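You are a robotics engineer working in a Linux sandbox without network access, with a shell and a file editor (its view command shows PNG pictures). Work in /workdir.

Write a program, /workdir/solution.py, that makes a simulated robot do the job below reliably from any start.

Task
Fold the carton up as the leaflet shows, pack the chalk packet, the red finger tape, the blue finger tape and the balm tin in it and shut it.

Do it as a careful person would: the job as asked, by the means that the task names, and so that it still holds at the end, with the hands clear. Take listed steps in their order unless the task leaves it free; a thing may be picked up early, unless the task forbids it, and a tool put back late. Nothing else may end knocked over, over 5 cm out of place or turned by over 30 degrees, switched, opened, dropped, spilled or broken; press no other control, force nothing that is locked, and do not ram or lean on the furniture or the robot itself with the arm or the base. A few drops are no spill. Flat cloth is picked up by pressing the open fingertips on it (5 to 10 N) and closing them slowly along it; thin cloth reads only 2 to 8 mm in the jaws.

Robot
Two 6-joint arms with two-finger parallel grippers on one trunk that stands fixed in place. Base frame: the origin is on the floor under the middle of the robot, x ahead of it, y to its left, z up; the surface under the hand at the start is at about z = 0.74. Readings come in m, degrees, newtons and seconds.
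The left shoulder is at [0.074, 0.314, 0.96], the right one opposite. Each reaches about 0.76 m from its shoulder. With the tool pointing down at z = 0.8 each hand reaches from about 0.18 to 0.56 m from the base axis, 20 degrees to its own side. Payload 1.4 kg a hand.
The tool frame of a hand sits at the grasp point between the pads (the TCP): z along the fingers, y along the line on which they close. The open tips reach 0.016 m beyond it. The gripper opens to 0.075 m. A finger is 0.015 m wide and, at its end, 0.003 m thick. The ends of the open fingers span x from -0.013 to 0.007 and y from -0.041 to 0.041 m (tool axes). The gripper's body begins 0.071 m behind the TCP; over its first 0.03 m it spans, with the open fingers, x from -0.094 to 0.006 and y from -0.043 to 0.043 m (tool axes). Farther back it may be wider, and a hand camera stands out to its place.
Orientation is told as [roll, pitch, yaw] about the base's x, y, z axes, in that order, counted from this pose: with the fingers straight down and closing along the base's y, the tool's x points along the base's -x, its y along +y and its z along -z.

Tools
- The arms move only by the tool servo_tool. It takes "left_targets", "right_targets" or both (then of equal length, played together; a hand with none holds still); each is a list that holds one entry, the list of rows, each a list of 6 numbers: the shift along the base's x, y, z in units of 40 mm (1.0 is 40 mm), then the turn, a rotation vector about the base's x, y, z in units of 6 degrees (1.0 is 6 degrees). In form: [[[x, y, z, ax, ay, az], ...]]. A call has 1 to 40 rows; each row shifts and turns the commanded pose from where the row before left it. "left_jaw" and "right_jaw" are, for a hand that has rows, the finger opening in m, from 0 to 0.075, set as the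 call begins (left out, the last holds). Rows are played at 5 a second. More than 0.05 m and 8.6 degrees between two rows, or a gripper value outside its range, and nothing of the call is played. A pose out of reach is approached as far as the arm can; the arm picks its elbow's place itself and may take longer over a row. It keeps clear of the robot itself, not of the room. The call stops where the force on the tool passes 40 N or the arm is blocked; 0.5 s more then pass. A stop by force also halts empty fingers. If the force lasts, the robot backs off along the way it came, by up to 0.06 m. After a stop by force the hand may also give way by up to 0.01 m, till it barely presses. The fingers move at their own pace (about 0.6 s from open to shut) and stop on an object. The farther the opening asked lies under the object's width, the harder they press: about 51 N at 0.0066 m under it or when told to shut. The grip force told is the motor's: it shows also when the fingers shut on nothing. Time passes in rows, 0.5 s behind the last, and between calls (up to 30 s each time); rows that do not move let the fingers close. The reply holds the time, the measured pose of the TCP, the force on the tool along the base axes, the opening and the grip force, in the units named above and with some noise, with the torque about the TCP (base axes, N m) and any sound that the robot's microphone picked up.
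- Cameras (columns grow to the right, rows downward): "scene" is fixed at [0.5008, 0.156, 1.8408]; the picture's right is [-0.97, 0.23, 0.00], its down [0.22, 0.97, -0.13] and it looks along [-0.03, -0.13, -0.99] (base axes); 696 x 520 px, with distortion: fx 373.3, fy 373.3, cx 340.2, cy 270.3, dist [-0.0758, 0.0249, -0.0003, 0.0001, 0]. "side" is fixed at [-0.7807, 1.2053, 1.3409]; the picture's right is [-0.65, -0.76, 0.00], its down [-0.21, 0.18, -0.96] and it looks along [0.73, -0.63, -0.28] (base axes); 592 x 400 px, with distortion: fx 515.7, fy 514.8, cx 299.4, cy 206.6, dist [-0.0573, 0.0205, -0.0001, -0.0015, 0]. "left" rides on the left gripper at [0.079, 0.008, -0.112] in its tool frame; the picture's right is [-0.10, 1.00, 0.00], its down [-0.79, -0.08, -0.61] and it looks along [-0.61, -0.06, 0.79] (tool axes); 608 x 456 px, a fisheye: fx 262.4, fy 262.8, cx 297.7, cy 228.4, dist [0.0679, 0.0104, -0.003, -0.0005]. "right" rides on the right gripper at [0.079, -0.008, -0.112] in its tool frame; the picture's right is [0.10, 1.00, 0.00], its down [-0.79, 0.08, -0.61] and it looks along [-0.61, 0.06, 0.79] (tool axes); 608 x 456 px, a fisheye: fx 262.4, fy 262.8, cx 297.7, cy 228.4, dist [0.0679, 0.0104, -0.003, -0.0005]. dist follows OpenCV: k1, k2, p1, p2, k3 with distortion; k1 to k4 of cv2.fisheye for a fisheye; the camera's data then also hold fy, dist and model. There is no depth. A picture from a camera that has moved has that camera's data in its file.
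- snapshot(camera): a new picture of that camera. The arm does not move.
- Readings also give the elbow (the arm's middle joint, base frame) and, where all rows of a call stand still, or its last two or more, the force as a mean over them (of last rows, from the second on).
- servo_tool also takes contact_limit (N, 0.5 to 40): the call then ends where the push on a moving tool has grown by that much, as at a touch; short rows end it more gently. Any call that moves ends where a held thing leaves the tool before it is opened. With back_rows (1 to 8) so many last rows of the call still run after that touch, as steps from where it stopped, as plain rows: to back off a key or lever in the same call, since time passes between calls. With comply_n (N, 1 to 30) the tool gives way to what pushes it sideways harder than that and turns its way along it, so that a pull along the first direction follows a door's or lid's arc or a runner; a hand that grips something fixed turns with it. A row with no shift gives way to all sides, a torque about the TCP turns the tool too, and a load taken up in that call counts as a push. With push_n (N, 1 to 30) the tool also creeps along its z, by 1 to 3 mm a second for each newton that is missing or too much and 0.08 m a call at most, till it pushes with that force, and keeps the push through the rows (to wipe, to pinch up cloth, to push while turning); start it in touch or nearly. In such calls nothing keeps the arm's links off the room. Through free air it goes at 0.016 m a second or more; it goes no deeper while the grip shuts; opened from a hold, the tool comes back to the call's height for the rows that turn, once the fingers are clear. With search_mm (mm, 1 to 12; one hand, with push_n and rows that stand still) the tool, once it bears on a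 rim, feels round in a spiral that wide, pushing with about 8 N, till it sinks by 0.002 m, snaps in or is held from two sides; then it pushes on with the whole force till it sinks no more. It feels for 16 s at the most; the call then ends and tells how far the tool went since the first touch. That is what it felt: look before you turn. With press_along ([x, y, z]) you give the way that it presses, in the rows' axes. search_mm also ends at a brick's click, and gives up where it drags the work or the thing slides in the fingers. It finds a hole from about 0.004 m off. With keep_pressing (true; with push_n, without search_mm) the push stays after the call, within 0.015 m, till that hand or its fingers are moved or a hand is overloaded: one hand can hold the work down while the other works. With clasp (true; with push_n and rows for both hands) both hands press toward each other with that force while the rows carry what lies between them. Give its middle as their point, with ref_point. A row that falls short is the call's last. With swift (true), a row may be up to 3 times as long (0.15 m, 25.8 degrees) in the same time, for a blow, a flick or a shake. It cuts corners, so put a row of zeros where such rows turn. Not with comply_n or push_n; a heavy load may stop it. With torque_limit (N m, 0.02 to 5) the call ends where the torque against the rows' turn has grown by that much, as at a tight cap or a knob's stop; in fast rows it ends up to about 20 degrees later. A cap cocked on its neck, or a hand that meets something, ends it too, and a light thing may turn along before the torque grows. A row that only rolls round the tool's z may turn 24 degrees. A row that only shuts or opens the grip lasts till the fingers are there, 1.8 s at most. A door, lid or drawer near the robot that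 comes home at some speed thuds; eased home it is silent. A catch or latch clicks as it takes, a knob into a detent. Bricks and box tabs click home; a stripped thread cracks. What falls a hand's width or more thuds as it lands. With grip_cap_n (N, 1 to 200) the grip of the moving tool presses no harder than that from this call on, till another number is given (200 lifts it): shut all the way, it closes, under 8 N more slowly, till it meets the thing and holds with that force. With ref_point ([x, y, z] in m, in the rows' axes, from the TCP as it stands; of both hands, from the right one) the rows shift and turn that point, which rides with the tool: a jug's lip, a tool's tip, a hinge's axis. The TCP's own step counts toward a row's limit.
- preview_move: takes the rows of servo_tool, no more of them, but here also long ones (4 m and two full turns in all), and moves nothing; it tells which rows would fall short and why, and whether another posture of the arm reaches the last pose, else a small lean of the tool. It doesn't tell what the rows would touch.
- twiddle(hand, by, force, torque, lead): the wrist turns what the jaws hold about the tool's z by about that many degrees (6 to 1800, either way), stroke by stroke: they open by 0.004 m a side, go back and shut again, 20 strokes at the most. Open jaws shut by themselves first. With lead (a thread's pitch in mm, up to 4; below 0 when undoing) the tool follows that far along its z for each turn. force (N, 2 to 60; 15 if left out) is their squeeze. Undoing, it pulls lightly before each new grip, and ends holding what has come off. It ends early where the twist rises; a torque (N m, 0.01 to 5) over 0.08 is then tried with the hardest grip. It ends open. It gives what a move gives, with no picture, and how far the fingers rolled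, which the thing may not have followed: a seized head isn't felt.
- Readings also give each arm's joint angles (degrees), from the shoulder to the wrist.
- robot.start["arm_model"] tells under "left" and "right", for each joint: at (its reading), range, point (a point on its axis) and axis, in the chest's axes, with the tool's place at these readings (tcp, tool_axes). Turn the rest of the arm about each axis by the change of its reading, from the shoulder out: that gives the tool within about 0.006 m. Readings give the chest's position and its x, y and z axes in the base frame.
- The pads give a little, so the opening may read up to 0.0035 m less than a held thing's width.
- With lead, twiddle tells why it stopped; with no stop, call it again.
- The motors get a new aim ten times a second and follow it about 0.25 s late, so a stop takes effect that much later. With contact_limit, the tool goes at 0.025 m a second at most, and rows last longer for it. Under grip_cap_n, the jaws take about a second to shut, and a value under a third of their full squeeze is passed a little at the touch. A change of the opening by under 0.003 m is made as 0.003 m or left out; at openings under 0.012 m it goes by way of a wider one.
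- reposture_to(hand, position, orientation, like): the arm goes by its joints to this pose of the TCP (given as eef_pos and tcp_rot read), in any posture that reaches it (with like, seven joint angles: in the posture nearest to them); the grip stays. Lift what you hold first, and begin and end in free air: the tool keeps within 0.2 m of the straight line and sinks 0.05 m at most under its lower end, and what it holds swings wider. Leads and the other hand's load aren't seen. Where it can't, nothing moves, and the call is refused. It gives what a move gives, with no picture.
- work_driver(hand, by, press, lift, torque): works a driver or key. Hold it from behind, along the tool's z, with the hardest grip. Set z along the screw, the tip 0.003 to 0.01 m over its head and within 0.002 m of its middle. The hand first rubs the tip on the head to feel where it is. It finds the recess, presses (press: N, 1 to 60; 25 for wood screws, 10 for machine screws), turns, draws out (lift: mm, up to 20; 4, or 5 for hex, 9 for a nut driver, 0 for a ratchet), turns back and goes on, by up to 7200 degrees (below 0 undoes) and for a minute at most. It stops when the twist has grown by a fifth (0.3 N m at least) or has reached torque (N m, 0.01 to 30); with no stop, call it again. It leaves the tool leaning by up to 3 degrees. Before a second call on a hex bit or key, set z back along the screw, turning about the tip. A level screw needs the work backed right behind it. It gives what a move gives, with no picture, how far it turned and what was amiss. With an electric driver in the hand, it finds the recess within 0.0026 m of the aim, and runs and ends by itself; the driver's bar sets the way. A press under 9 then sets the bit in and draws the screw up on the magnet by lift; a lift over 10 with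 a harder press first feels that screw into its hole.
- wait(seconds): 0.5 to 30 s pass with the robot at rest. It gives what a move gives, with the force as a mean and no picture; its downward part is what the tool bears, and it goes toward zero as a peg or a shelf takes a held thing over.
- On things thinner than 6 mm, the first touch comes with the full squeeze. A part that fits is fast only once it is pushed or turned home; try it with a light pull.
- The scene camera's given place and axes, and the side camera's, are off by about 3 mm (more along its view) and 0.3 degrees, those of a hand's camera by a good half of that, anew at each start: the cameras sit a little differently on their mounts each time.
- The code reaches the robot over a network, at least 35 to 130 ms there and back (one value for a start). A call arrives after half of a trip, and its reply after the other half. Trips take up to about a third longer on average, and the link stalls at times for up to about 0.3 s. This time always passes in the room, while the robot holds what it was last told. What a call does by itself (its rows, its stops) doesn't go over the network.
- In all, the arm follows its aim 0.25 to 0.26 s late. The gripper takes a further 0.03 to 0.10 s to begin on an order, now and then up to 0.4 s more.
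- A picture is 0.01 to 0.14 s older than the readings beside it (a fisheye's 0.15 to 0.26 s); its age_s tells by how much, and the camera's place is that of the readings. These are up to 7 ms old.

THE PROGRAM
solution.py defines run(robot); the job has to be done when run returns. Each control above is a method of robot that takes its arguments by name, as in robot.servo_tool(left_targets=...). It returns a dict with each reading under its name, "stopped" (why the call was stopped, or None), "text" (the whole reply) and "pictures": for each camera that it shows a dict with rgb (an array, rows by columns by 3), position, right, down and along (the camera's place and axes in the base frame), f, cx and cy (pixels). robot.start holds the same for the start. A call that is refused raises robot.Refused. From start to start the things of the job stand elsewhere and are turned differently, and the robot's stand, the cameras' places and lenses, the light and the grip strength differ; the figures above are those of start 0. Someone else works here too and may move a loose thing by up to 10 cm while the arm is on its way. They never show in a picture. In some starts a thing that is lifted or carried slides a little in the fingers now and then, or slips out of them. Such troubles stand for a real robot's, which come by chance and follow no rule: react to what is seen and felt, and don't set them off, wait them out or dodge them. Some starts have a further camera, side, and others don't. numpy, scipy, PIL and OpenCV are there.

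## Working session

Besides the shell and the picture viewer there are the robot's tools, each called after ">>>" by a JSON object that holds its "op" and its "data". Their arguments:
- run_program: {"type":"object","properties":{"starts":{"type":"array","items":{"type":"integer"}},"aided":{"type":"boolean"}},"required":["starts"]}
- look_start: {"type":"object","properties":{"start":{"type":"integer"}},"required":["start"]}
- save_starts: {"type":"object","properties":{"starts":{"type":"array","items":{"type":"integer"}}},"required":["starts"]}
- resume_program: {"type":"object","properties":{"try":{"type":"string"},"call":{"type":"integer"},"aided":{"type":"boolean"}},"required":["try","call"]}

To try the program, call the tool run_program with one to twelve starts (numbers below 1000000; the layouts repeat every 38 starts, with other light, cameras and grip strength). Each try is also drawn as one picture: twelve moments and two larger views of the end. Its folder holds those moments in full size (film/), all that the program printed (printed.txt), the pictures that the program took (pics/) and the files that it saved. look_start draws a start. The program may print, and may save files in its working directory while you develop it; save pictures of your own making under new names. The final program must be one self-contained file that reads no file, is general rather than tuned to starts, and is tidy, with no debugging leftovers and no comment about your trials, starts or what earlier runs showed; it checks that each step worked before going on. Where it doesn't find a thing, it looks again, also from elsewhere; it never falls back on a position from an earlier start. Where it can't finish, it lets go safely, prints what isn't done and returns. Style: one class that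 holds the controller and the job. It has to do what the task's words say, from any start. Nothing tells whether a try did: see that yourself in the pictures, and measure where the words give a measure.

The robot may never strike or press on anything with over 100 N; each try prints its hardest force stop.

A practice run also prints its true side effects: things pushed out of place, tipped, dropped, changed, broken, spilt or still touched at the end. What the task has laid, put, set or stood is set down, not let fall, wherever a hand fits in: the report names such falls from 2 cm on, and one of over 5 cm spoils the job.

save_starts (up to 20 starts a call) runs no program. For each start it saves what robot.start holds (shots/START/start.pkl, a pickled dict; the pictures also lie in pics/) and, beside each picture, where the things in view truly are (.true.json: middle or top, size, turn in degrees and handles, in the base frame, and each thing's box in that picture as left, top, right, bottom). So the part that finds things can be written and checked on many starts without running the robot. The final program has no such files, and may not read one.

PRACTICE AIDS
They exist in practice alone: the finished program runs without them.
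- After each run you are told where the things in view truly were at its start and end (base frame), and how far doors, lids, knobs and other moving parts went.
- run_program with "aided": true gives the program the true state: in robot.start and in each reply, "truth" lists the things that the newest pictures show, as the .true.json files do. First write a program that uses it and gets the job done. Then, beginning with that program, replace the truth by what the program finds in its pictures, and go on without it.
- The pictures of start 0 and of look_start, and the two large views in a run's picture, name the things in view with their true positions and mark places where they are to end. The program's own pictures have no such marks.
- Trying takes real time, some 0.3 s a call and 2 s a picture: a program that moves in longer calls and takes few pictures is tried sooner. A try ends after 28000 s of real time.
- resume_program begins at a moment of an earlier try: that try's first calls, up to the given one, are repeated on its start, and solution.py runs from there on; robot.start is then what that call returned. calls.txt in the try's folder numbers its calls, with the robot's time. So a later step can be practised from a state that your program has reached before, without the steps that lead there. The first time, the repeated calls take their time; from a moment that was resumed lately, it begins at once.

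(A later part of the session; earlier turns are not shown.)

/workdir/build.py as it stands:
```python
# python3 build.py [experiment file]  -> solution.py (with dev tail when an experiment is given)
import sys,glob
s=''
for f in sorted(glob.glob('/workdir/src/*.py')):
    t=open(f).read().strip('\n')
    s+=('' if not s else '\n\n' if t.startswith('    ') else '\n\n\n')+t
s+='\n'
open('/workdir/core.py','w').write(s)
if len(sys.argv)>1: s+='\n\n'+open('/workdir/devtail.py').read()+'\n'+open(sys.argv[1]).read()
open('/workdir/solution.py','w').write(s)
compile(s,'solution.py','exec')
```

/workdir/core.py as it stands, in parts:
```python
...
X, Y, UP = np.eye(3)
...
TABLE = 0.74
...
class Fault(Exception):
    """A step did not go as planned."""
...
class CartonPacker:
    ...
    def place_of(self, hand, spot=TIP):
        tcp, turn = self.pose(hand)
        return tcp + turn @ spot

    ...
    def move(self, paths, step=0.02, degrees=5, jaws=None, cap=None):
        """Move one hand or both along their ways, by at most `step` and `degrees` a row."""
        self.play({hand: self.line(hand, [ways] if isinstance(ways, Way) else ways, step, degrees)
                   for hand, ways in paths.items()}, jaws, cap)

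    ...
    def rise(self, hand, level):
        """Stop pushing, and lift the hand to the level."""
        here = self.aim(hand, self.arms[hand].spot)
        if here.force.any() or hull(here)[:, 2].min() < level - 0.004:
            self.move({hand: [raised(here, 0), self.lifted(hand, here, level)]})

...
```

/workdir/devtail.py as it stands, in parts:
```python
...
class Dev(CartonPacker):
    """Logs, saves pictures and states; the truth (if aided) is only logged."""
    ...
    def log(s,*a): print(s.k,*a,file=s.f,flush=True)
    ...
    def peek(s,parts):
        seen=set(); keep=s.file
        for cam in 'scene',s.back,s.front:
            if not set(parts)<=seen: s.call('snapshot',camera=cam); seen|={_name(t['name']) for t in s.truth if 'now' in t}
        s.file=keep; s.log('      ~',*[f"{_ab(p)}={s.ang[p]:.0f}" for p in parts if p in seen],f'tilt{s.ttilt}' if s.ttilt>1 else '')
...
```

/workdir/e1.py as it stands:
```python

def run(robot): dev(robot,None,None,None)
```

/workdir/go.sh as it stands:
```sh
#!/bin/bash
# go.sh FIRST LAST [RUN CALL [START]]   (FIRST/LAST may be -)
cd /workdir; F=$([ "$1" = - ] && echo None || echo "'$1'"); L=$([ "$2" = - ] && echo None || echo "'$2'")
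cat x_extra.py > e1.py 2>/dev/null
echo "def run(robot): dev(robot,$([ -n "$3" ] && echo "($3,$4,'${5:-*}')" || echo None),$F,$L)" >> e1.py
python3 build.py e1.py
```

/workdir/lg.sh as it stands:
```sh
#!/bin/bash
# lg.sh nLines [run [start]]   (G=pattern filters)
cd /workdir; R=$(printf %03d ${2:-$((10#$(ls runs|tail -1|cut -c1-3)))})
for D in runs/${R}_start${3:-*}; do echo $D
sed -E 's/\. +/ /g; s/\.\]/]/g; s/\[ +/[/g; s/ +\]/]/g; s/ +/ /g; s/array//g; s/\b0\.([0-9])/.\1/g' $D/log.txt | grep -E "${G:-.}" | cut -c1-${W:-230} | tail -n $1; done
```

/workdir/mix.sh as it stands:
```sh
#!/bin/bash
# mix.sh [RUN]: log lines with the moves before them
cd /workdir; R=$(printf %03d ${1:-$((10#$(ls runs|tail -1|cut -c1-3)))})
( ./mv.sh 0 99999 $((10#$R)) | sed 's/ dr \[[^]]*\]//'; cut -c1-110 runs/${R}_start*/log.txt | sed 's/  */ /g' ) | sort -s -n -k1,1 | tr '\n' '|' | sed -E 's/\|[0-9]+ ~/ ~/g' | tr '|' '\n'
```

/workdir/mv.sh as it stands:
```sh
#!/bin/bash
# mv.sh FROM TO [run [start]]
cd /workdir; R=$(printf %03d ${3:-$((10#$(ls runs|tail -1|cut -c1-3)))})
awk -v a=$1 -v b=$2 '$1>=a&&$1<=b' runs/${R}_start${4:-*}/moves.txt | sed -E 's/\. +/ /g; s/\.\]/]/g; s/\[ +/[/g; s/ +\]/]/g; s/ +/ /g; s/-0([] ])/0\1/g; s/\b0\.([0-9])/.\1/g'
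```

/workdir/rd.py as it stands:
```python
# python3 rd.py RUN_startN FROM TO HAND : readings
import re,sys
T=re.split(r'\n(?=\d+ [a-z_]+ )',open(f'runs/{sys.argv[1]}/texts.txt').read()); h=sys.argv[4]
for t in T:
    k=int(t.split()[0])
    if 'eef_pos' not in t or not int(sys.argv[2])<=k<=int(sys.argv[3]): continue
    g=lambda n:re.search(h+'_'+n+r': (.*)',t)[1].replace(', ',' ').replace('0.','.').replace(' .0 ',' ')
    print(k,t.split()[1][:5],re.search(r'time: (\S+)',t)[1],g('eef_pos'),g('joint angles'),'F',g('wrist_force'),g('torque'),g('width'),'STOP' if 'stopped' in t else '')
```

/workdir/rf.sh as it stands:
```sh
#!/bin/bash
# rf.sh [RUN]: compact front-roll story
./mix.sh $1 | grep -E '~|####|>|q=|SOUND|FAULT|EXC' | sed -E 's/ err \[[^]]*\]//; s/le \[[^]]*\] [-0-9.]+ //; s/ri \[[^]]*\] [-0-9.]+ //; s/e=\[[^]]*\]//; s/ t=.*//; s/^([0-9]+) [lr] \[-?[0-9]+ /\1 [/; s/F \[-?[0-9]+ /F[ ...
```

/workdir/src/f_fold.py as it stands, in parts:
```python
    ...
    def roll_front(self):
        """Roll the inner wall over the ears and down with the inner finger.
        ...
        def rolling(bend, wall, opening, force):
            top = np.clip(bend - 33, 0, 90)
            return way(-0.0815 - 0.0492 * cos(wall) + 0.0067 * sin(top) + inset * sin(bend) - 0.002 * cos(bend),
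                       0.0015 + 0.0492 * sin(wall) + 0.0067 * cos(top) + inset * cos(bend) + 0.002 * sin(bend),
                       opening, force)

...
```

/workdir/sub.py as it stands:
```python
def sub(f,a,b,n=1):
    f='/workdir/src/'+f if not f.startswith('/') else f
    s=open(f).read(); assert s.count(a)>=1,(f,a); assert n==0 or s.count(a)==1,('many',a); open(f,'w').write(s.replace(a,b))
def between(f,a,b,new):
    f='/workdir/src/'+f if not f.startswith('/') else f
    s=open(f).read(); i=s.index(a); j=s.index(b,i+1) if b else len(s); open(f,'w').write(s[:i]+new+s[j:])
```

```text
truly, at the end (base frame, m): carton middle [0.412, 0.076, 0.741], turned 178.0 degrees; chalk packet middle [0.369, 0.048, 0.755], turned -2.0 degrees; carton inside top [0.412, 0.074, 0.743], turned 178.0 degrees; finger tape middle [0.454, 0.043, 0.753], turned 28.0 degrees; finger tape middle [0.376, 0.119, 0.753], turned 43.0 degrees; balm tin middle [0.454, 0.11, 0.753], turned 57.0 degrees; carton right front ear middle [0.347, 0.156, 0.766], turned to 89.6 degrees (shut 90.0, open 0.0); carton wall top middle [0.414, 0.154, 0.79], turned to 93.5 degrees (shut 90.0, open 0.0); carton front wall middle [0.415, 0.158, 0.766], turned to 89.4 degrees (shut 90.0, open 0.0); carton inner wall middle [0.414, 0.151, 0.766], turned to 85.6 degrees (shut 90.0, open 0.0); carton lid flap middle [0.414, 0.146, 0.765], turned to 85.3 degrees (shut 90.0, open 0.0); carton right side middle [0.316, 0.079, 0.766], turned to 90.0 degrees (shut 90.0, open 0.0); carton right lid wing middle [0.32, 0.074, 0.769], turned to 90.6 degrees (shut 90.0, open 0.0); carton left front ear middle [0.482, 0.152, 0.766], turned to 89.6 degrees (shut 90.0, open 0.0); carton lid middle [0.412, 0.069, 0.788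], turned to 94.4 degrees (shut 90.0, open 0.0); carton right back ear middle [0.341, -0.001, 0.766], turned to 89.4 degrees (shut 90.0, open 0.0)
truly, parts that move: carton right front ear turns from 90 (shut) to 0 (open) degrees: -0 at the start, -50.7 to 166.4 on the way, 89.6 at the end; carton right side turns from 90 (shut) to 0 (open) degrees: 0 at the start, 0 to 152.5 on the way, 90 at the end; carton front wall turns from 90 (shut) to 0 (open) degrees: -0 at the start, -0.1 to 92 on the way, 89.4 at the end; carton wall top turns from 90 (shut) to 0 (open) degrees: -0 at the start, -0 to 98.1 on the way, 93.5 at the end; carton inner wall turns from 90 (shut) to 0 (open) degrees: -0 at the start, -0 to 107.9 on the way, 85.6 at the end; carton right back ear turns from 90 (shut) to 0 (open) degrees: 0 at the start, -50.7 to 164.1 on the way, 89.4 at the end; carton back wall turns from 90 (shut) to 0 (open) degrees: -0 at the start, -0.1 to 90.5 on the way, 87 at the end; carton left front ear turns from 90 (shut) to 0 (open) degrees: -0 at the start, -23 to 166.4 on the way, 89.6 at the end
Trying again: stopped in row 27 (left hand): the arm was blocked (hand on something outside); the commanded pose is now the measured one
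Trying again: the inner wall does not go over the ears

start 169: the program ran to its end; ended at 1568 s after 1503 calls; force stops 0; side effects: none; picture: runs/144_start169/film.png
truly, at the start (base frame, m): carton middle [0.364, 0.117, 0.741], turned -166.0 degrees; chalk packet middle [0.51, 0.485, 0.752], turned -128.0 degrees; carton inside top [0.364, 0.115, 0.743], turned -166.0 degrees; finger tape middle [0.435, 0.359, 0.75], turned 13.0 degrees; finger tape middle [0.651, -0.282, 0.75], turned -129.0 degrees; balm tin middle [0.56, -0.405, 0.75], turned 82.0 degrees; carton right lid wing middle [0.308, -0.114, 0.741], turned to 0.0 degrees (shut 90.0, open 0.0); carton right back ear middle [0.272, -0.015, 0.741], turned to 0.0 degrees (shut 90.0, open 0.0); carton lid middle [0.414, -0.084, 0.741], turned to 0.0 degrees (shut 90.0, open 0.0); carton back wall middle [0.39, 0.014, 0.741], turned to -0.0 degrees (shut 90.0, open 0.0); carton lid flap middle [0.438, -0.178, 0.741], turned to 0.0 degrees (shut 90.0, open 0.0); carton right side middle [0.246, 0.087, 0.741], turned to 0.0 degrees (shut 90.0, open 0.0); carton front wall middle [0.338, 0.22, 0.741], turned to -0.0 degrees (shut 90.0, open 0.0); carton right front ear middle [0.22, 0.191, 0.741], turned to -0.0 degrees (shut 90.0, open 0.0); carton wall top middle [0.331, 0.247, 0.741], turned to -0.0 degrees (shut 90.0, open 0.0); carton left lid wing middle [0.523, -0.06, 0.741], turned to 0.0 degrees (shut 90.0, open 0.0)
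truly, at the end (base frame, m): carton middle [0.393, 0.072, 0.741], turned -180.0 degrees; chalk packet middle [0.348, 0.05, 0.755], turned -180.0 degrees; carton inside top [0.393, 0.071, 0.743], turned -180.0 degrees; finger tape middle [0.438, 0.049, 0.753], turned -86.0 degrees; finger tape middle [0.353, 0.115, 0.753], turned -41.0 degrees; balm tin middle [0.432, 0.109, 0.753], turned -176.0 degrees; carton right front ear middle [0.326, 0.15, 0.766], turned to 89.6 degrees (shut 90.0, open 0.0); carton wall top middle [0.393, 0.151, 0.79], turned to 93.6 degrees (shut 90.0, open 0.0); carton front wall middle [0.393, 0.154, 0.766], turned to 89.4 degrees (shut 90.0, open 0.0); carton inner wall middle [0.393, 0.147, 0.766], turned to 85.5 degrees (shut 90.0, open 0.0); carton lid flap middle [0.393, 0.142, 0.766], turned to 85.4 degrees (shut 90.0, open 0.0); carton left front ear middle [0.46, 0.151, 0.766], turned to 89.6 degrees (shut 90.0, open 0.0); carton right side middle [0.297, 0.072, 0.766], turned to 90.1 degrees (shut 90.0, open 0.0); carton right lid wing middle [0.301, 0.067, 0.769], turned to 90.2 degrees (shut 90.0, open 0.0); carton lid middle [0.393, 0.065, 0.788], turned to 94.3 degrees (shut 90.0, open 0.0); carton right back ear middle [0.325, -0.007, 0.766], turned to 89.4 degrees (shut 90.0, open 0.0)
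truly, parts that move: carton right lid wing turns from 90 (shut) to 0 (open) degrees: 0 at the start, 0 to 172 on the way, 90.2 at the end; carton right back ear turns from 90 (shut) to 0 (open) degrees: 0 at the start, -70.2 to 164.1 on the way, 89.4 at the end; carton lid turns from 90 (shut) to 0 (open) degrees: 0 at the start, -1.6 to 94.9 on the way, 94.3 at the end; carton back wall turns from 90 (shut) to 0 (open) degrees: -0 at the start, -0.1 to 90.5 on the way, 87.5 at the end; carton lid flap turns from 90 (shut) to 0 (open) degrees: 0 at the start, 0 to 111.9 on the way, 85.4 at the end; carton right side turns from 90 (shut) to 0 (open) degrees: 0 at the start, 0 to 158.2 on the way, 90.1 at the end; carton front wall turns from 90 (shut) to 0 (open) degrees: -0 at the start, -0.1 to 90.7 on the way, 89.4 at the end; carton right front ear turns from 90 (shut) to 0 (open) degrees: -0 at the start, -70.2 to 160.9 on the way, 89.6 at the end
Trying again: the inner wall does not go over the ears

start 172: the program ran to its end; ended at 1617 s after 1553 calls; force stops 0; side effects: none; picture: runs/144_start172/film.png
truly, at the start (base frame, m): carton middle [0.471, 0.107, 0.741], turned -12.0 degrees; chalk packet middle [0.651, 0.482, 0.752], turned -173.0 degrees; carton inside top [0.472, 0.108, 0.743], turned -12.0 degrees; finger tape middle [0.517, 0.515, 0.75], turned 69.0 degrees; finger tape middle [0.535, -0.327, 0.75], turned -97.0 degrees; balm tin middle [0.503, -0.155, 0.75], turned 89.0 degrees; carton left front ear middle [0.33, 0.027, 0.741], turned to -0.0 degrees (shut 90.0, open 0.0); carton inner wall middle [0.437, -0.051, 0.741], turned to 0.0 degrees (shut 90.0, open 0.0); carton wall top middle [0.443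, -0.025, 0.741], turned to -0.0 degrees (shut 90.0, open 0.0); carton front wall middle [0.449, 0.003, 0.741], turned to -0.0 degrees (shut 90.0, open 0.0); carton left side middle [0.353, 0.132, 0.741], turned to 0.0 degrees (shut 90.0, open 0.0); carton left lid wing middle [0.407, 0.335, 0.741], turned to 0.0 degrees (shut 90.0, open 0.0); carton left back ear middle [0.375, 0.235, 0.741], turned to 0.0 degrees (shut 90.0, open 0.0); carton right front ear middle [0.567, -0.024, 0.741], turned to -0.0 degrees (shut 90.0, open 0.0); carton lid flap middle [0.535, 0.404, 0.741], turned to 0.0 degrees (shut 90.0, open 0.0); carton lid middle [0.515, 0.309, 0.741], turned to 0.0 degrees (shut 90.0, open 0.0)
truly, at the end (base frame, m): carton middle [0.406, -0.019, 0.741], turned 0.0 degrees; chalk packet middle [0.362, -0.051, 0.755], turned 178.0 degrees; carton inside top [0.406, -0.018, 0.743], turned 0.0 degrees; finger tape middle [0.449, -0.053, 0.753], turned -46.0 degrees; finger tape middle [0.363, 0.016, 0.753], turned -4.0 degrees; balm tin middle [0.44, 0.013, 0.753], turned 162.0 degrees; carton left front ear middle [0.339, -0.098, 0.766], turned to 89.6 degrees (shut 90.0, open 0.0); carton wall top middle [0.406, -0.098, 0.791], turned to 89.5 degrees (shut 90.0, open 0.0); carton front wall middle [0.406, -0.101, 0.766], turned to 89.4 degrees (shut 90.0, open 0.0); carton inner wall middle [0.406, -0.094, 0.766], turned to 89.6 degrees (shut 90.0, open 0.0); carton lid flap middle [0.406, -0.09, 0.767], turned to 85.9 degrees (shut 90.0, open 0.0); carton left back ear middle [0.336, 0.059, 0.766], turned to 89.5 degrees (shut 90.0, open 0.0); carton back wall middle [0.405, 0.063, 0.766], turned to 87.5 degrees (shut 90.0, open 0.0); carton right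 front ear middle [0.473, -0.097, 0.766], turned to 89.6 degrees (shut 90.0, open 0.0); carton left side middle [0.309, -0.02, 0.766], turned to 90.4 degrees (shut 90.0, open 0.0); carton left lid wing middle [0.314, -0.016, 0.77], turned to 90.1 degrees (shut 90.0, open 0.0)
truly, parts that move: carton left front ear turns from 90 (shut) to 0 (open) degrees: -0 at the start, -74.4 to 166.1 on the way, 89.6 at the end; carton inner wall turns from 90 (shut) to 0 (open) degrees: 0 at the start, 0 to 110.9 on the way, 89.6 at the end; carton wall top turns from 90 (shut) to 0 (open) degrees: -0 at the start, -0 to 98.1 on the way, 89.5 at the end; carton front wall turns from 90 (shut) to 0 (open) degrees: -0 at the start, -0.5 to 91.2 on the way, 89.4 at the end; carton left side turns from 90 (shut) to 0 (open) degrees: 0 at the start, 0 to 159.5 on the way, 90.4 at the end; carton left lid wing turns from 90 (shut) to 0 (open) degrees: 0 at the start, 0 to 172 on the way, 90.1 at the end; carton left back ear turns from 90 (shut) to 0 (open) degrees: 0 at the start, -74.3 to 163.7 on the way, 89.5 at the end; carton right front ear turns from 90 (shut) to 0 (open) degrees: -0 at the start, -40.4 to 165.9 on the way, 89.6 at the end
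Trying again: the work is too near for the left hand
Trying again: stopped in row 28 (right hand): the arm was blocked (hand on something outside); the commanded pose is now the measured one
Trying again: the inner wall does not go over the ears

start 175: the program ran to its end; ended at 1624 s after 1485 calls; force stops 0; side effects: none; picture: runs/144_start175/film.png
truly, at the start (base frame, m): carton middle [0.348, 0.058, 0.741], turned -174.0 degrees; chalk packet middle [0.317, 0.348, 0.752], turned -179.0 degrees; carton inside top [0.348, 0.057, 0.743], turned -174.0 degrees; finger tape middle [0.357, 0.425, 0.75], turned -7.0 degrees; finger tape middle [0.62, -0.343, 0.75], turned 4.0 degrees; balm tin middle [0.534, -0.228, 0.75], turned 34.0 degrees; carton inner wall middle [0.332, 0.219, 0.741], turned to -0.0 degrees (shut 90.0, open 0.0); carton wall top middle [0.335, 0.192, 0.741], turned to -0.0 degrees (shut 90.0, open 0.0); carton front wall middle [0.338, 0.164, 0.741], turned to -0.0 degrees (shut 90.0, open 0.0); carton back wall middle [0.359, -0.047, 0.741], turned to -0.0 degrees (shut 90.0, open 0.0); carton lid middle [0.369, -0.148, 0.741], turned to 0.0 degrees (shut 90.0, open 0.0); carton right back ear middle [0.238, -0.059, 0.741], turned to 0.0 degrees (shut 90.0, open 0.0); carton right lid wing middle [0.259, -0.162, 0.741], turned to 0.0 degrees (shut 90.0, open 0.0); carton left front ear middle [0.458, 0.177, 0.741], turned to -0.0 degrees (shut 90.0, open 0.0); carton right front ear middle [0.217, 0.153, 0.741], turned to -0.0 degrees (shut 90.0, open 0.0); carton lid flap middle [0.378, -0.244, 0.741], turned to 0.0 degrees (shut 90.0, open 0.0)
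truly, at the end (base frame, m): carton middle [0.413, 0.051, 0.741], turned -179.0 degrees; chalk packet middle [0.375, 0.02, 0.755], turned -179.0 degrees; carton inside top [0.413, 0.049, 0.743], turned -179.0 degrees; finger tape middle [0.458, 0.021, 0.753], turned -119.0 degrees; finger tape middle [0.373, 0.092, 0.753], turned 102.0 degrees; balm tin middle [0.454, 0.086, 0.753], turned 91.0 degrees; carton wall top middle [0.412, 0.129, 0.79], turned to 93.7 degrees (shut 90.0, open 0.0); carton front wall middle [0.412, 0.133, 0.766], turned to 89.4 degrees (shut 90.0, open 0.0); carton inner wall middle [0.412, 0.126, 0.766], turned to 85.4 degrees (shut 90.0, open 0.0); carton lid flap middle [0.412, 0.121, 0.766], turned to 85.7 degrees (shut 90.0, open 0.0); carton left front ear middle [0.479, 0.13, 0.766], turned to 89.6 degrees (shut 90.0, open 0.0); carton right side middle [0.316, 0.05, 0.766], turned to 90.0 degrees (shut 90.0, open 0.0); carton right lid wing middle [0.321, 0.045, 0.77], turned to 90.6 degrees (shut 90.0, open 0.0); carton lid middle [0.413, 0.044, 0.788], turned to 93.9 degrees (shut 90.0, open 0.0); carton back wall middle [0.414, -0.032, 0.766], turned to 87.5 degrees (shut 90.0, open 0.0); carton left lid wing middle [0.502, 0.048, 0.77], turned to 97.7 degrees (shut 90.0, open 0.0)
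truly, parts that move: carton inner wall turns from 90 (shut) to 0 (open) degrees: -0 at the start, -0.1 to 111.1 on the way, 85.4 at the end; carton wall top turns from 90 (shut) to 0 (open) degrees: -0 at the start, -0 to 97.8 on the way, 93.7 at the end; carton front wall turns from 90 (shut) to 0 (open) degrees: -0 at the start, -0.2 to 91.2 on the way, 89.4 at the end; carton back wall turns from 90 (shut) to 0 (open) degrees: -0 at the start, -0.1 to 90.5 on the way, 87.5 at the end; carton lid turns from 90 (shut) to 0 (open) degrees: 0 at the start, -2.6 to 94.8 on the way, 93.9 at the end; carton right back ear turns from 90 (shut) to 0 (open) degrees: 0 at the start, -70.1 to 163.7 on the way, 89.4 at the end; carton right lid wing turns from 90 (shut) to 0 (open) degrees: 0 at the start, 0 to 172 on the way, 90.6 at the end; carton left front ear turns from 90 (shut) to 0 (open) degrees: -0 at the start, -35.5 to 166.7 on the way, 89.6 at the end

start 176: the program ran to its end; ended at 1585 s after 1518 calls; force stops 0; side effects: none; picture: runs/144_start176/film.png
truly, at the start (base frame, m): carton middle [0.333, 0.1, 0.741], turned -179.0 degrees; chalk packet middle [0.382, 0.35, 0.752], turned -148.0 degrees; carton inside top [0.333, 0.098, 0.743], turned -179.0 degrees; finger tape middle [0.49, 0.451, 0.75], turned -66.0 degrees; finger tape middle [0.413, -0.399, 0.75], turned 1.0 degrees; balm tin middle [0.432, -0.286, 0.75], turned 71.0 degrees; carton front wall middle [0.331, 0.206, 0.741], turned to -0.0 degrees (shut 90.0, open 0.0); carton wall top middle [0.331, 0.234, 0.741], turned to -0.0 degrees (shut 90.0, open 0.0); carton inner wall middle [0.331, 0.261, 0.741], turned to -0.0 degrees (shut 90.0, open 0.0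); carton right lid wing middle [0.225, -0.112, 0.741], turned to 0.0 degrees (shut 90.0, open 0.0); carton right back ear middle [0.213, -0.008, 0.741], turned to 0.0 degrees (shut 90.0, open 0.0); carton back wall middle [0.334, -0.007, 0.741], turned to -0.0 degrees (shut 90.0, open 0.0); carton lid middle [0.336, -0.108, 0.741], turned to 0.0 degrees (shut 90.0, open 0.0); carton left front ear middle [0.452, 0.209, 0.741], turned to -0.0 degrees (shut 90.0, open 0.0); carton right front ear middle [0.21, 0.205, 0.741], turned to -0.0 degrees (shut 90.0, open 0.0); carton left side middle [0.454, 0.101, 0.741], turned to 0.0 degrees (shut 90.0, open 0.0)
truly, at the end (base frame, m): carton middle [0.408, 0.05, 0.741], turned 180.0 degrees; chalk packet middle [0.368, 0.019, 0.755], turned -179.0 degrees; carton inside top [0.408, 0.048, 0.743], turned 180.0 degrees; finger tape middle [0.453, 0.018, 0.753], turned -175.0 degrees; finger tape middle [0.368, 0.084, 0.753], turned 106.0 degrees; balm tin middle [0.45, 0.091, 0.753], turned 135.0 degrees; carton wall top middle [0.408, 0.128, 0.79], turned to 93.8 degrees (shut 90.0, open 0.0); carton front wall middle [0.408, 0.131, 0.766], turned to 89.4 degrees (shut 90.0, open 0.0); carton inner wall middle [0.408, 0.124, 0.766], turned to 85.4 degrees (shut 90.0, open 0.0); carton lid flap middle [0.408, 0.12, 0.768], turned to 86.2 degrees (shut 90.0, open 0.0); carton left front ear middle [0.475, 0.128, 0.766], turned to 89.6 degrees (shut 90.0, open 0.0); carton right side middle [0.311, 0.05, 0.766], turned to 90.2 degrees (shut 90.0, open 0.0); carton right lid wing middle [0.316, 0.046, 0.77], turned to 90.4 degrees (shut 90.0, open 0.0); carton lid middle [0.408, 0.043, 0.789], turned to 93.5 degrees (shut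 90.0, open 0.0); carton back wall middle [0.407, -0.033, 0.766], turned to 87.5 degrees (shut 90.0, open 0.0); carton left lid wing middle [0.499, 0.045, 0.77], turned to 91.8 degrees (shut 90.0, open 0.0)
truly, parts that move: carton front wall turns from 90 (shut) to 0 (open) degrees: -0 at the start, -0.1 to 91.2 on the way, 89.4 at the end; carton wall top turns from 90 (shut) to 0 (open) degrees: -0 at the start, -0 to 97.7 on the way, 93.8 at the end; carton inner wall turns from 90 (shut) to 0 (open) degrees: -0 at the start, -0.2 to 111 on the way, 85.4 at the end; carton right lid wing turns from 90 (shut) to 0 (open) degrees: 0 at the start, 0 to 172 on the way, 90.4 at the end; carton right back ear turns from 90 (shut) to 0 (open) degrees: 0 at the start, -72.2 to 163.9 on the way, 89.4 at the end; carton back wall turns from 90 (shut) to 0 (open) degrees: -0 at the start, -0.1 to 90.5 on the way, 87.5 at the end; carton lid turns from 90 (shut) to 0 (open) degrees: 0 at the start, -7.3 to 94.4 on the way, 93.5 at the end; carton left front ear turns from 90 (shut) to 0 (open) degrees: -0 at the start, -40.1 to 165.4 on the way, 89.6 at the end

start 177: the program ran to its end; ended at 1703 s after 1533 calls; force stops 0; side effects: none; picture: runs/144_start177/film.png
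truly, at the start (base frame, m): carton middle [0.31, 0.086, 0.741], turned -171.0 degrees; chalk packet middle [0.311, 0.481, 0.752], turned 165.0 degrees; carton inside top [0.311, 0.084, 0.743], turned -171.0 degrees; finger tape middle [0.362, 0.327, 0.75], turned 11.0 degrees; finger tape middle [0.583, -0.337, 0.75], turned 72.0 degrees; balm tin middle [0.403, -0.349, 0.75], turned 33.0 degrees; carton front wall middle [0.294, 0.191, 0.741], turned to -0.0 degrees (shut 90.0, open 0.0); carton wall top middle [0.29, 0.219, 0.741], turned to -0.0 degrees (shut 90.0, open 0.0); carton inner wall middle [0.286, 0.246, 0.741], turned to 0.0 degrees (shut 90.0, open 0.0); carton left front ear middle [0.414, 0.211, 0.741], turned to -0.0 degrees (shut 90.0, open 0.0); carton left side middle [0.43, 0.104, 0.741], turned to 0.0 degrees (shut 90.0, open 0.0); carton right front ear middle [0.175, 0.174, 0.741], turned to -0.0 degrees (shut 90.0, open 0.0); carton right side middle [0.191, 0.068, 0.741], turned to 0.0 degrees (shut 90.0, open 0.0); carton back wall middle [0.327, -0.019, 0.741], turned to -0.0 degrees (shut 90.0, open 0.0); carton left back ear middle [0.446, 0.0, 0.741], turned to 0.0 degrees (shut 90.0, open 0.0); carton lid flap middle [0.357, -0.214, 0.741], turned to 0.0 degrees (shut 90.0, open 0.0)
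truly, at the end (base frame, m): carton middle [0.384, 0.066, 0.741], turned 180.0 degrees; chalk packet middle [0.343, 0.038, 0.755], turned 180.0 degrees; carton inside top [0.384, 0.064, 0.743], turned 180.0 degrees; finger tape middle [0.427, 0.037, 0.753], turned -84.0 degrees; finger tape middle [0.344, 0.104, 0.753], turned 165.0 degrees; balm tin middle [0.426, 0.098, 0.753], turned 130.0 degrees; carton right front ear middle [0.317, 0.144, 0.766], turned to 89.6 degrees (shut 90.0, open 0.0); carton wall top middle [0.384, 0.144, 0.791], turned to 89.5 degrees (shut 90.0, open 0.0); carton front wall middle [0.384, 0.147, 0.766], turned to 89.4 degrees (shut 90.0, open 0.0); carton inner wall middle [0.384, 0.14, 0.766], turned to 89.7 degrees (shut 90.0, open 0.0); carton lid flap middle [0.384, 0.136, 0.766], turned to 85.6 degrees (shut 90.0, open 0.0); carton left front ear middle [0.451, 0.144, 0.766], turned to 89.6 degrees (shut 90.0, open 0.0); carton right side middle [0.287, 0.066, 0.766], turned to 90.2 degrees (shut 90.0, open 0.0); carton right lid wing middle [0.292, 0.061, 0.769], turned to 90.4 degrees (shut 90.0, open 0.0); carton lid middle [0.384, 0.059, 0.788], turned to 94.1 degrees (shut 90.0, open 0.0); carton right back ear middle [0.315, -0.013, 0.766], turned to 89.4 degrees (shut 90.0, open 0.0)
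truly, parts that move: carton front wall turns from 90 (shut) to 0 (open) degrees: -0 at the start, -0.1 to 90.9 on the way, 89.4 at the end; carton wall top turns from 90 (shut) to 0 (open) degrees: -0 at the start, -0 to 97.7 on the way, 89.5 at the end; carton inner wall turns from 90 (shut) to 0 (open) degrees: 0 at the start, -0.1 to 111.2 on the way, 89.7 at the end; carton left front ear turns from 90 (shut) to 0 (open) degrees: -0 at the start, -33.2 to 172 on the way, 89.6 at the end; carton left side turns from 90 (shut) to 0 (open) degrees: 0 at the start, 0 to 147.9 on the way, 89.7 at the end; carton right front ear turns from 90 (shut) to 0 (open) degrees: -0 at the start, -70.2 to 165.7 on the way, 89.6 at the end; carton right side turns from 90 (shut) to 0 (open) degrees: 0 at the start, 0 to 158.2 on the way, 90.2 at the end; carton back wall turns from 90 (shut) to 0 (open) degrees: -0 at the start, -0.1 to 90.5 on the way, 87.5 at the end
Trying again: the inner wall does not go over the ears

start 178: the program ran to its end; ended at 1761 s after 1641 calls; force stops 0; side effects: none; picture: runs/144_start178/film.png
truly, at the start (base frame, m): carton middle [0.419, 0.134, 0.741], turned 143.0 degrees; chalk packet middle [0.633, 0.394, 0.752], turned 77.0 degrees; carton inside top [0.418, 0.133, 0.743], turned 143.0 degrees; finger tape middle [0.504, 0.462, 0.75], turned -114.0 degrees; finger tape middle [0.564, -0.311, 0.75], turned -119.0 degrees; balm tin middle [0.593, -0.087, 0.75], turned -99.0 degrees; carton right front ear middle [0.388, 0.293, 0.741], turned to -0.0 degrees (shut 90.0, open 0.0); carton lid flap middle [0.236, -0.108, 0.741], turned to 0.0 degrees (shut 90.0, open 0.0); carton left lid wing middle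 [0.381, -0.1, 0.741], turned to 0.0 degrees (shut 90.0, open 0.0); carton right side middle [0.323, 0.207, 0.741], turned to 0.0 degrees (shut 90.0, open 0.0); carton lid middle [0.294, -0.031, 0.741], turned to -0.0 degrees (shut 90.0, open 0.0)
truly, at the end (base frame, m): carton middle [0.41, 0.046, 0.741], turned 179.0 degrees; chalk packet middle [0.365, 0.017, 0.755], turned -1.0 degrees; carton inside top [0.41, 0.044, 0.743], turned 179.0 degrees; finger tape middle [0.449, 0.013, 0.753], turned 135.0 degrees; finger tape middle [0.371, 0.087, 0.753], turned -89.0 degrees; balm tin middle [0.452, 0.083, 0.753], turned -58.0 degrees; carton right front ear middle [0.344, 0.125, 0.766], turned to 89.6 degrees (shut 90.0, open 0.0); carton wall top middle [0.411, 0.125, 0.79], turned to 93.6 degrees (shut 90.0, open 0.0); carton front wall middle [0.411, 0.128, 0.766], turned to 89.4 degrees (shut 90.0, open 0.0); carton inner wall middle [0.411, 0.121, 0.766], turned to 85.5 degrees (shut 90.0, open 0.0); carton lid flap middle [0.411, 0.116, 0.764], turned to 84.8 degrees (shut 90.0, open 0.0); carton left front ear middle [0.479, 0.123, 0.766], turned to 89.6 degrees (shut 90.0, open 0.0); carton right side middle [0.314, 0.048, 0.766], turned to 90.0 degrees (shut 90.0, open 0.0); carton right lid wing middle [0.318, 0.043, 0.768], turned to 89.9 degrees (shut 90.0, open 0.0); carton lid middle [0.41, 0.039, 0.787], turned to 94.8 degrees (shut 90.0, open 0.0); carton right back ear middle [0.34, -0.031, 0.766], turned to 89.4 degrees (shut 90.0, open 0.0)
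truly, parts that move: carton right front ear turns from 90 (shut) to 0 (open) degrees: -0 at the start, -68.1 to 166.2 on the way, 89.6 at the end; carton lid flap turns from 90 (shut) to 0 (open) degrees: 0 at the start, 0 to 112.7 on the way, 84.8 at the end; carton left lid wing turns from 90 (shut) to 0 (open) degrees: 0 at the start, 0 to 172 on the way, 93.4 at the end; carton right side turns from 90 (shut) to 0 (open) degrees: 0 at the start, 0 to 157.7 on the way, 90 at the end; carton lid turns from 90 (shut) to 0 (open) degrees: -0 at the start, -2.4 to 94.9 on the way, 94.8 at the end; carton right back ear turns from 90 (shut) to 0 (open) degrees: 0 at the start, -68.1 to 163.5 on the way, 89.4 at the end; carton back wall turns from 90 (shut) to 0 (open) degrees: -0 at the start, -0.1 to 90.5 on the way, 87 at the end; carton right lid wing turns from 90 (shut) to 0 (open) degrees: 0 at the start, 0 to 172 on the way, 89.9 at the end
Trying again: the inner wall does not go over the ears
```

```bash
cd /workdir; G='item balm|EXC' W=90 ./lg.sh 1 144 | paste - - ; for s in 160 162 169 167 175; do k=$(grep -m1 '#### roll_front' runs/144_start$s/log.txt | cut -d' ' -f1); echo == $s $k; ./mv.sh $((k+5)) $((k+26)) 144 $s | grep ' l ' | sed -E 's/ err \[[^]]*\]//; s/dr \[[^]]*\] //' | paste - - | cut -c1-150; grep -A3 -m1 'over the ears' runs/144_start$s/log.txt | sed -n 2p | cut -c1-100; done
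```

```text
runs/144_start160	1425 item balm .80 [.463 .092 0] 
runs/144_start161	1518 item balm .81 [.437 .096 0] 
runs/144_start162	1367 item balm .80 [.448 .088 0] 
runs/144_start164	1405 item balm .80 [.454 .089 0] 
runs/144_start167	1422 item balm .82 [.459 .084 0] 
runs/144_start168	1605 item balm .81 [.469 .111 0] 
runs/144_start169	1371 item balm .80 [.451 .084 0] 
runs/144_start172	1427 item balm .81 [.449 .026 0] 
runs/144_start175	1351 item balm .79 [.457 .092 0] 
runs/144_start176	1376 item balm .80 [.455 .095 0] 
runs/144_start177	1397 item balm .81 [.435 .085 0] 
runs/144_start178	1503 item balm .81 [.457 .093 0] 
== 160 810
816 l [-1 -76 70] F [0 -3 0] w 44.9 g .1	818 l [-2 -68 66] F [0 -7 -7] w 44.9 g .1
820 l [-3 -61 58] F [0 -3 -9] w 45.2 g 1.2	822 l [-3 -68 57] F [-1 2 -6] w 45.2 g 1.9
824 l [-3 -71 51] F [-1 0 -13] w 45.2 g 2.8	826 l [-3 -82 53] F [-1 -1 -5] w 45.2 g .3
828 l [-3 -80 52] F [-1 -4 -18] w 45.2 g 1.2	830 l [-2 -84 51] F [-1 -1 -5] w 45.2 g .3
832 l [-4 -82 52] F [-1 -6 -22] w 45.2 g 1.4	834 l [-2 -85 51] F [-1 -1 -4] w 45.2 g .3
836 l [-4 -83 52] F [-1 -7 -25] w 45.2 g 1.2	
852   le [0.416 0.055] 180.1 q=0.76 fw=56 iw=64
== 162 782
788 l [-1 -78 71] F [0 -4 -1] w 44.5 g .1	790 l [-2 -67 65] F [0 -6 -6] w 44.5 g .0
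792 l [-3 -61 55] F [0 -3 -8] w 44.8 g 1.1	794 l [-3 -72 54] F [-1 1 -6] w 45.0 g 1.3
796 l [-3 -70 54] F [-1 -1 -15] w 45.1 g 2.9	798 l [-2 -82 53] F [0 -1 -5] w 44.8 g 1.0
800 l [-3 -81 55] F [-1 -4 -19] w 45.0 g 1.3	802 l [-2 -85 52] F [-1 -1 -5] w 44.8 g .2
804 l [-3 -84 56] F [-1 -7 -23] w 45.0 g 1.5	806 l [-1 -86 52] F [-1 -1 -5] w 44.8 g .7
808 l [-3 -86 56] F [-1 -9 -27] w 45.0 g 1.4	
824   le [0.408 0.055] 179.5 q=0.76 fw=57 iw=64
== 169 795
801 l [-3 -79 70] F [0 -5 -2] w 44.9 g .1	803 l [-5 -71 68] F [0 -8 -9] w 44.6 g .1
805 l [-6 -64 60] F [-1 -4 -11] w 45.2 g .9	807 l [-6 -68 60] F [-1 1 -7] w 45.5 g 2.1
809 l [-6 -70 51] F [-1 0 -14] w 45.5 g 3.1	811 l [-5 -82 54] F [-1 -1 -6] w 45.2 g .8
813 l [-6 -80 53] F [-1 -4 -19] w 45.2 g 1.5	815 l [-5 -85 53] F [-1 -2 -6] w 45.2 g .7
817 l [-7 -82 53] F [-1 -6 -23] w 45.2 g 1.5	819 l [-5 -84 52] F [-1 -1 -5] w 45.2 g .5
821 l [-7 -83 54] F [-1 -8 -27] w 45.2 g 2.2	
837   le [0.409 0.054] 180.6 q=0.75 fw=56 iw=66
== 167 857
863 l [1 -78 70] F [0 -3 -1] w 44.4 g .0	865 l [-1 -67 64] F [0 -6 -5] w 44.4 g .1
867 l [-2 -62 55] F [0 -3 -9] w 44.8 g .2	869 l [-2 -69 53] F [-1 2 -5] w 45.2 g 1.5
871 l [-2 -68 50] F [-1 1 -12] w 45.2 g 2.9	873 l [-3 -67 50] F [-1 1 -13] w 26.8 g 2.3
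875 l [-2 -60 28] F [-1 2 -8] w 24.4 g 2.7	877 l [4 -60 12] F [-1 2 -4] w 27.6 g 1.2
879 l [5 -58 4] F [0 2 -5] w 27.2 g 1.1	881 l [8 -74 2] F [0 2 0] w 18.8 g 19.3
882 l [7 -79 2] F [0 0 0] w 8.4 g 32.7	883 l [5 -82 3] F [0 0 0] w 29.6 g .0
== 175 811
817 l [3 -80 67] F [0 -4 -1] w 44.3 g .1	819 l [1 -74 66] F [0 -9 -9] w 44.2 g .1
821 l [0 -68 60] F [0 -5 -11] w 44.5 g .3	823 l [-1 -71 60] F [0 1 -6] w 44.9 g 1.7
825 l [0 -67 50] F [0 1 -12] w 45.0 g 3.0	827 l [0 -68 48] F [0 1 -12] w 26.5 g 2.8
829 l [-2 -59 36] F [0 1 -11] w 26.5 g 2.1	831 l [-1 -59 19] F [-1 2 -7] w 26.4 g 1.5
833 l [1 -58 8] F [0 2 -6] w 26.4 g 1.7	835 l [2 -77 7] F [0 1 -3] w 17.0 g 10.7
836 l [2 -80 8] F [0 0 -2] w 8.7 g 25.1	837 l [0 -81 6] F [0 0 -2] w 29.7 g .1
```

```bash
cd /workdir && python3 - <<'E'
from sub import *
between('f_fold.py','        for more in 0, 3, 6, 9:','        else:\n            self.rise(hand, TABLE + 0.1)','''        for more in 0, 3, 6, 9:
            pressing = rolling(82, 88, opening, (push + more / 2) * inward - (14 + more) * UP)
            self.move({hand: pressing}, step=0.005, jaws={hand: opening})
            if self.place_of(hand, pressing.spot)[2] < TABLE + 0.051:
                break
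            self.move({hand: rolling(78, 90, opening, -6 * UP)})        # lets ears that are pushed inward spring back
''')
E
cat > x_extra.py <<'E'
_f=_flat
def _x(c):
    P=['front wall','wall top','inner wall','left side','right side','left front ear','right front ear']
    o=Dev.play; n=[0]
    def play(s,*a,**k):
        o(s,*a,**k); n[0]+=1
        if n[0]>=6: s.peek(P)
        if n[0]>=13: raise Fault('enough')
    Dev.play=play
    try: c.roll_front()
    except Fault as e: c.log('fault',e)
_flat=lambda c:_f(c)+[('x',lambda:_x(c))]
E
./go.sh x x 137 815 141
```

```text
(no output)
```

>>> {"op": "resume_program", "data": {"try": "runs/137_start141", "call": 815, "aided": true}}

```text
start 141: the program ran to its end; ended at 871 s after 37 calls; force stops 1, the hardest at 40 N; side effects: kit box is still touched; picture: runs/145_start141/film.png
truly, at the start (base frame, m): carton middle [0.346, 0.053, 0.741], turned 156.0 degrees; chalk packet middle [0.518, 0.311, 0.752], turned 40.0 degrees; carton inside top [0.345, 0.052, 0.743], turned 156.0 degrees; finger tape middle [0.381, 0.372, 0.75], turned 81.0 degrees; finger tape middle [0.633, -0.27, 0.75], turned -166.0 degrees; balm tin middle [0.413, -0.428, 0.75], turned 42.0 degrees; carton right side middle [0.235, 0.102, 0.741], turned to 0.0 degrees (shut 90.0, open 0.0); carton front wall middle [0.389, 0.151, 0.741], turned to -0.0 degrees (shut 90.0, open 0.0); carton right front ear middle [0.278, 0.2, 0.741], turned to -0.0 degrees (shut 90.0, open 0.0); carton wall top middle [0.4, 0.176, 0.741], turned to -0.0 degrees (shut 90.0, open 0.0); carton inner wall middle [0.411, 0.201, 0.741], turned to -0.0 degrees (shut 90.0, open 0.0); carton back wall middle [0.303, -0.044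, 0.741], turned to -0.0 degrees (shut 90.0, open 0.0); carton right back ear middle [0.192, 0.005, 0.741], turned to 0.0 degrees (shut 90.0, open 0.0); carton left side middle [0.456, 0.004, 0.741], turned to 0.0 degrees (shut 90.0, open 0.0); carton left front ear middle [0.5, 0.103, 0.741], turned to -0.0 degrees (shut 90.0, open 0.0); carton left back ear middle [0.414, -0.092, 0.741], turned to 0.0 degrees (shut 90.0, open 0.0)
truly, at the end (base frame, m): carton middle [0.413, 0.05, 0.741], turned 177.0 degrees; chalk packet middle [0.518, 0.311, 0.752], turned 40.0 degrees; carton inside top [0.413, 0.048, 0.743], turned 177.0 degrees; finger tape middle [0.381, 0.372, 0.75], turned 81.0 degrees; finger tape middle [0.633, -0.27, 0.75], turned -166.0 degrees; balm tin middle [0.413, -0.428, 0.75], turned 42.0 degrees; carton front wall middle [0.416, 0.131, 0.766], turned to 89.8 degrees (shut 90.0, open 0.0); carton inner wall middle [0.416, 0.124, 0.769], turned to 108.4 degrees (shut 90.0, open 0.0); carton wall top middle [0.416, 0.128, 0.792], turned to 69.7 degrees (shut 90.0, open 0.0); carton right front ear middle [0.349, 0.131, 0.766], turned to 89.6 degrees (shut 90.0, open 0.0); carton left front ear middle [0.483, 0.125, 0.766], turned to 89.6 degrees (shut 90.0, open 0.0); carton right back ear middle [0.34, -0.028, 0.766], turned to 85.1 degrees (shut 90.0, open 0.0); carton right side middle [0.316, 0.054, 0.766], turned to 90.1 degrees (shut 90.0, open 0.0); carton back wall middle [0.408, -0.057, 0.741], turned to 0.0 degrees (shut 90.0, open 0.0); carton left back ear middle [0.478, -0.032, 0.766], turned to 89.2 degrees (shut 90.0, open 0.0); carton left side middle [0.509, 0.045, 0.766], turned to 90.1 degrees (shut 90.0, open 0.0)
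truly, parts that move: carton right side turns from 90 (shut) to 0 (open) degrees: 0 at the start, 0 to 158.6 on the way, 90.1 at the end; carton front wall turns from 90 (shut) to 0 (open) degrees: -0 at the start, -0.1 to 91.1 on the way, 89.8 at the end; carton right front ear turns from 90 (shut) to 0 (open) degrees: -0 at the start, -71.5 to 160.8 on the way, 89.6 at the end; carton wall top turns from 90 (shut) to 0 (open) degrees: -0 at the start, -0 to 97.6 on the way, 69.7 at the end; carton inner wall turns from 90 (shut) to 0 (open) degrees: -0 at the start, -0.2 to 108.5 on the way, 108.4 at the end; carton back wall turns from 90 (shut) to 0 (open) degrees: -0 at the start, -0 to 3.1 on the way, 0 at the end; carton right back ear turns from 90 (shut) to 0 (open) degrees: 0 at the start, -71.4 to 163.3 on the way, 85.1 at the end; carton left side turns from 90 (shut) to 0 (open) degrees: 0 at the start, 0 to 147.5 on the way, 90.1 at the end
```

```bash
cd /workdir && ./rf.sh 145 | head -30
```

```text
815 #### roll_front
827 [-62 55] F[2 -12] w 45.2 g 3.8 ~ 91 64 32 ls=88 rs=86 lfe=103 rfe=100 
830 [-63 54] F[2 -3] w 44.9 g 2.0 ~ 90 68 30 ls=88 rs=87 lfe=92 rfe=94 
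833 [-66 45] F[1 -12] w 45.2 g 3.2 ~ 88 97 33 ls=90 rs=90 lfe=90 rfe=90 
836 [-66 42] F[2 -9] w 26.5 g 3.0 ~ 88 97 39 ls=90 rs=90 lfe=90 rfe=90 
839 [-60 28] F[2 -7] w 26.1 g 2.7 ~ 88 98 50 ls=90 rs=90 lfe=90 rfe=90 
842 [-58 18] F[2 -5] w 25.7 g 1.7 ~ 89 98 58 ls=90 rs=90 lfe=90 rfe=90 
845 [-57 9] F[2 -6] w 26.1 g 2.2 ~ 89 97 62 ls=90 rs=90 lfe=90 rfe=90 
850 [-81 6] F[0 -1] w 15.6 g .1 ~ 90 70 108 ls=90 rs=90 lfe=90 rfe=90 
851 #### end
```

```bash
cd /workdir; W=120 ./lg.sh 400 144 161 | grep -B5 -A8 'come down' ; k=$(grep -m1 'come down' runs/144_start161/log.txt | cut -d' ' -f1); ./mv.sh $((k-8)) $k 144 161 | cut -c1-100; W=120 ./lg.sh 400 137 115 | grep -B3 -A0 'come down'; for k in $(grep 'come down' runs/137_start115/log.txt | cut -d' ' -f1); do ./mv.sh $((k-4)) $k 137 115 | cut -c1-100; done; grep -h -A2 '> start_fold' runs/{135,137,144}*/log.txt | grep -oE ' (ls|rs|lw|rw|f|iw)=-?[0-9]+' | awk -F= '{a[$1]=a[$1]" "$2} END{for(k in a) print k, a[k]}'
```

```text
1290 #### pack_item chalk packet t=1318 real=1199
1303 le [.397 .055] 178.2 q=.75
1303 item chal .00 None 
1308 item chal .93 [.532 .334 4] 
1310 > carry chalk packet
1316 !! FAULT Fault('a finger has come down on the chalk packet') [('act', 1785), ('f', 1977), ('carry', 1679)] 
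1325 le [.396 .054] 178.2 q=.74
1325 item chal .00 None 
1330 item chal .73 [.47 .366 6] 
1335 item chal .93 [.455 .364 8] 
1335 > set_aside chalk packet
1337 > carry chalk packet
1361 le [.395 .054] 178.3 q=.74
1361 item chal .00 None 
1312 l [-124 -283 53] err [-1.7 -.2 3] dr [0 0 0] F [0 0 -1] w 75.0 g .2
1314 l [-134 -289 20] err [7.8 5.4 14.2] dr [1 -2 0] F [0 -1 -4] w 75.0 g .0
1316 l [-137 -293 18] err [11.1 8.7 12.5] dr [2 -3 1] F [-1 -1 -6] w 75.0 g .1
1184 item red .00 None 
1189 item red .90 [.596 .37 0] 
1191 > carry red finger tape
1197 !! FAULT Fault('a finger has come down on the red finger tape') [('act', 1778), ('f', 1970), ('carry', 1672)] 
--
1206 item red .00 None 
1211 item red .90 [.596 .37 0] 
1213 > carry red finger tape
1219 !! FAULT Fault('a finger has come down on the red finger tape') [('act', 1778), ('f', 1970), ('carry', 1672)] 
1193 l [-184 -318 53] err [.8 .7 3.2] dr [1 -1 0] F [-1 0 0] w 75.0 g .1
1195 l [-194 -318 24] err [10.6 .7 18.5] dr [0 -3 -1] F [0 0 -4] w 75.0 g .0
1197 l [-196 -318 23] err [12.6 .6 17] dr [0 -3 -1] F [0 0 -6] w 75.0 g .1
1215 l [-185 -324 52] err [1.5 2.8 1.6] dr [0 -1 0] F [-1 0 1] w 75.0 g .1
1217 l [-190 -323 19] err [6.8 2.6 12.6] dr [0 -2 0] F [0 0 -2] w 75.0 g .0
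1219 l [-192 -324 18] err [9.2 2.9 12.4] dr [0 -3 0] F [-1 0 -5] w 75.0 g .1
 rw  26 29 24 30 29 28 25 23 23 24 25 24 26 25 29 22 25 28 28 30 23 24 28 29 0 0 19 26 26 24 24 24 24
 f  25 25 26 28 25 24 25 9 46 25 25 27 25 26 25 26 22 27 26 28 24 25 26 26 25 22 25 24 25 10 47 25 25
 ls  26 27 25 25 26 25 26 27 24 27 24 27 19 15 28 25 0 0 25 25 26 33 28 26 24 24
 iw  16 11 14 17 15 15 14 14 14 13 14 14 14 12 13 12 13 12 15 15 14 13 14 14 11 16 11 13 11 15 13 12 18
 lw  23 24 24 21 23 21 23 23 23 22 25 24 24 23 25 25 20 23 23 24 23 24 25 26 19 24 26 23 25 25 25
 rs  20 28 27 29 19 32 27 21 31 28 21 21 20 20 23 22 20 20 19 21 21 19 20 20 19 18 18 21 21 20 22 16 31
```

```bash
cd /workdir && python3 - <<'E'
import cv2,glob,numpy as np
a=[cv2.imread(glob.glob(f)[0]) for f in ('runs/137_start115/p1189*.png','runs/137_start115/p1233*.png')]
cv2.imwrite('m1.png',cv2.resize(np.hstack(a),None,fx=.8,fy=.8))
E
W=120 ./lg.sh 400 137 115 | awk '$1>=1219&&$1<=1290'; ./mv.sh 1233 1245 137 115 | cut -c1-100; python3 rd.py 137_start115 1191 1197 left;  python3 rd.py 137_start115 1236 1240 left; grep -A3 '^1197 ' runs/137_start115/texts.txt | grep rot;  grep -A3 '^1239 ' runs/137_start115/texts.txt | grep rot
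```

```text
1219 !! FAULT Fault('a finger has come down on the red finger tape') [('act', 1778), ('f', 1970), ('carry', 1672)] 
1228 le [.408 .052] 179.4 q=.79
1228 item red .00 None 
1233 item red .90 [.596 .37 0] 
1235 > carry red finger tape
1261 le [.411 .054] 179.7 q=.79
1261 item red .95 [.455 .026 0] 
1261 #### pack_item blue finger tape t=1358 real=1353
1272 ri [.409 .056] 179.4 q=.68
1272 item blue .00 None 
1281 item blue .88 [.313 -.382 0] 
1283 > carry blue finger tape
1237 l [-185 -322 51] err [.9 1.4 .6] dr [0 -1 0] F [-1 0 1] w 75.0 g .2
1239 l [-188 -322 13] err [4 2.3 7.2] dr [0 -1 0] F [-1 0 -1] w 75.0 g .1
1241 l [-190 -324 14] err [5.7 3.4 7.9] dr [1 -2 0] F [-1 0 -4] w 75.0 g .0
1242 l [-190 -324 11] err [5.4 4.1 4.8] dr [1 -2 0] F [-1 -1 -3] w 46.7 g 12.3
1244 l [-180 -323 20] err [-3.9 2.7 -9.9] dr [0 1 0] F [-1 -1 3] w 46.7 g 12.0
1193 servo 1284.8 [.5945 .3697 .8092] [-7.7 62.4 48.4 5.6 89.2 -.6] F [-8.0 -.2 -.3] [-.02 -.01 .03] .075 
1195 servo 1286.9 [.602 .3702 .7781] [-7.8 65.0 5.7 44.3 88.3 -.8] F [-1.2 -.3 6.2] [-.27 -.31 -.1] .075 
1197 servo 1287.8 [.6033 .37 .7758] [-7.9 65.2 51.1 43.6 87.9 -.8] F [-.7 .3 7.7] [-.34 -.45 -.1] .075 
1237 servo 1327.6 [.5948 .3704 .8071] [-7.8 62.7 48.4 5.4 89.0 -.7] F [-7.6 -1.6 1.2] [-.04 -.03 .03] .075 
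1239 servo 1329.7 [.5972 .3716 .769] [-7.8 65.4 52.1 43.5 89.0 -.8] F [1.9 -.3 1.9] [-.02 -.13 .03] .075 
left_tcp_rot: [-1.8, -20.2, 7.0]
left_tcp_rot: [-0.8, -19.1, 7.0]
```

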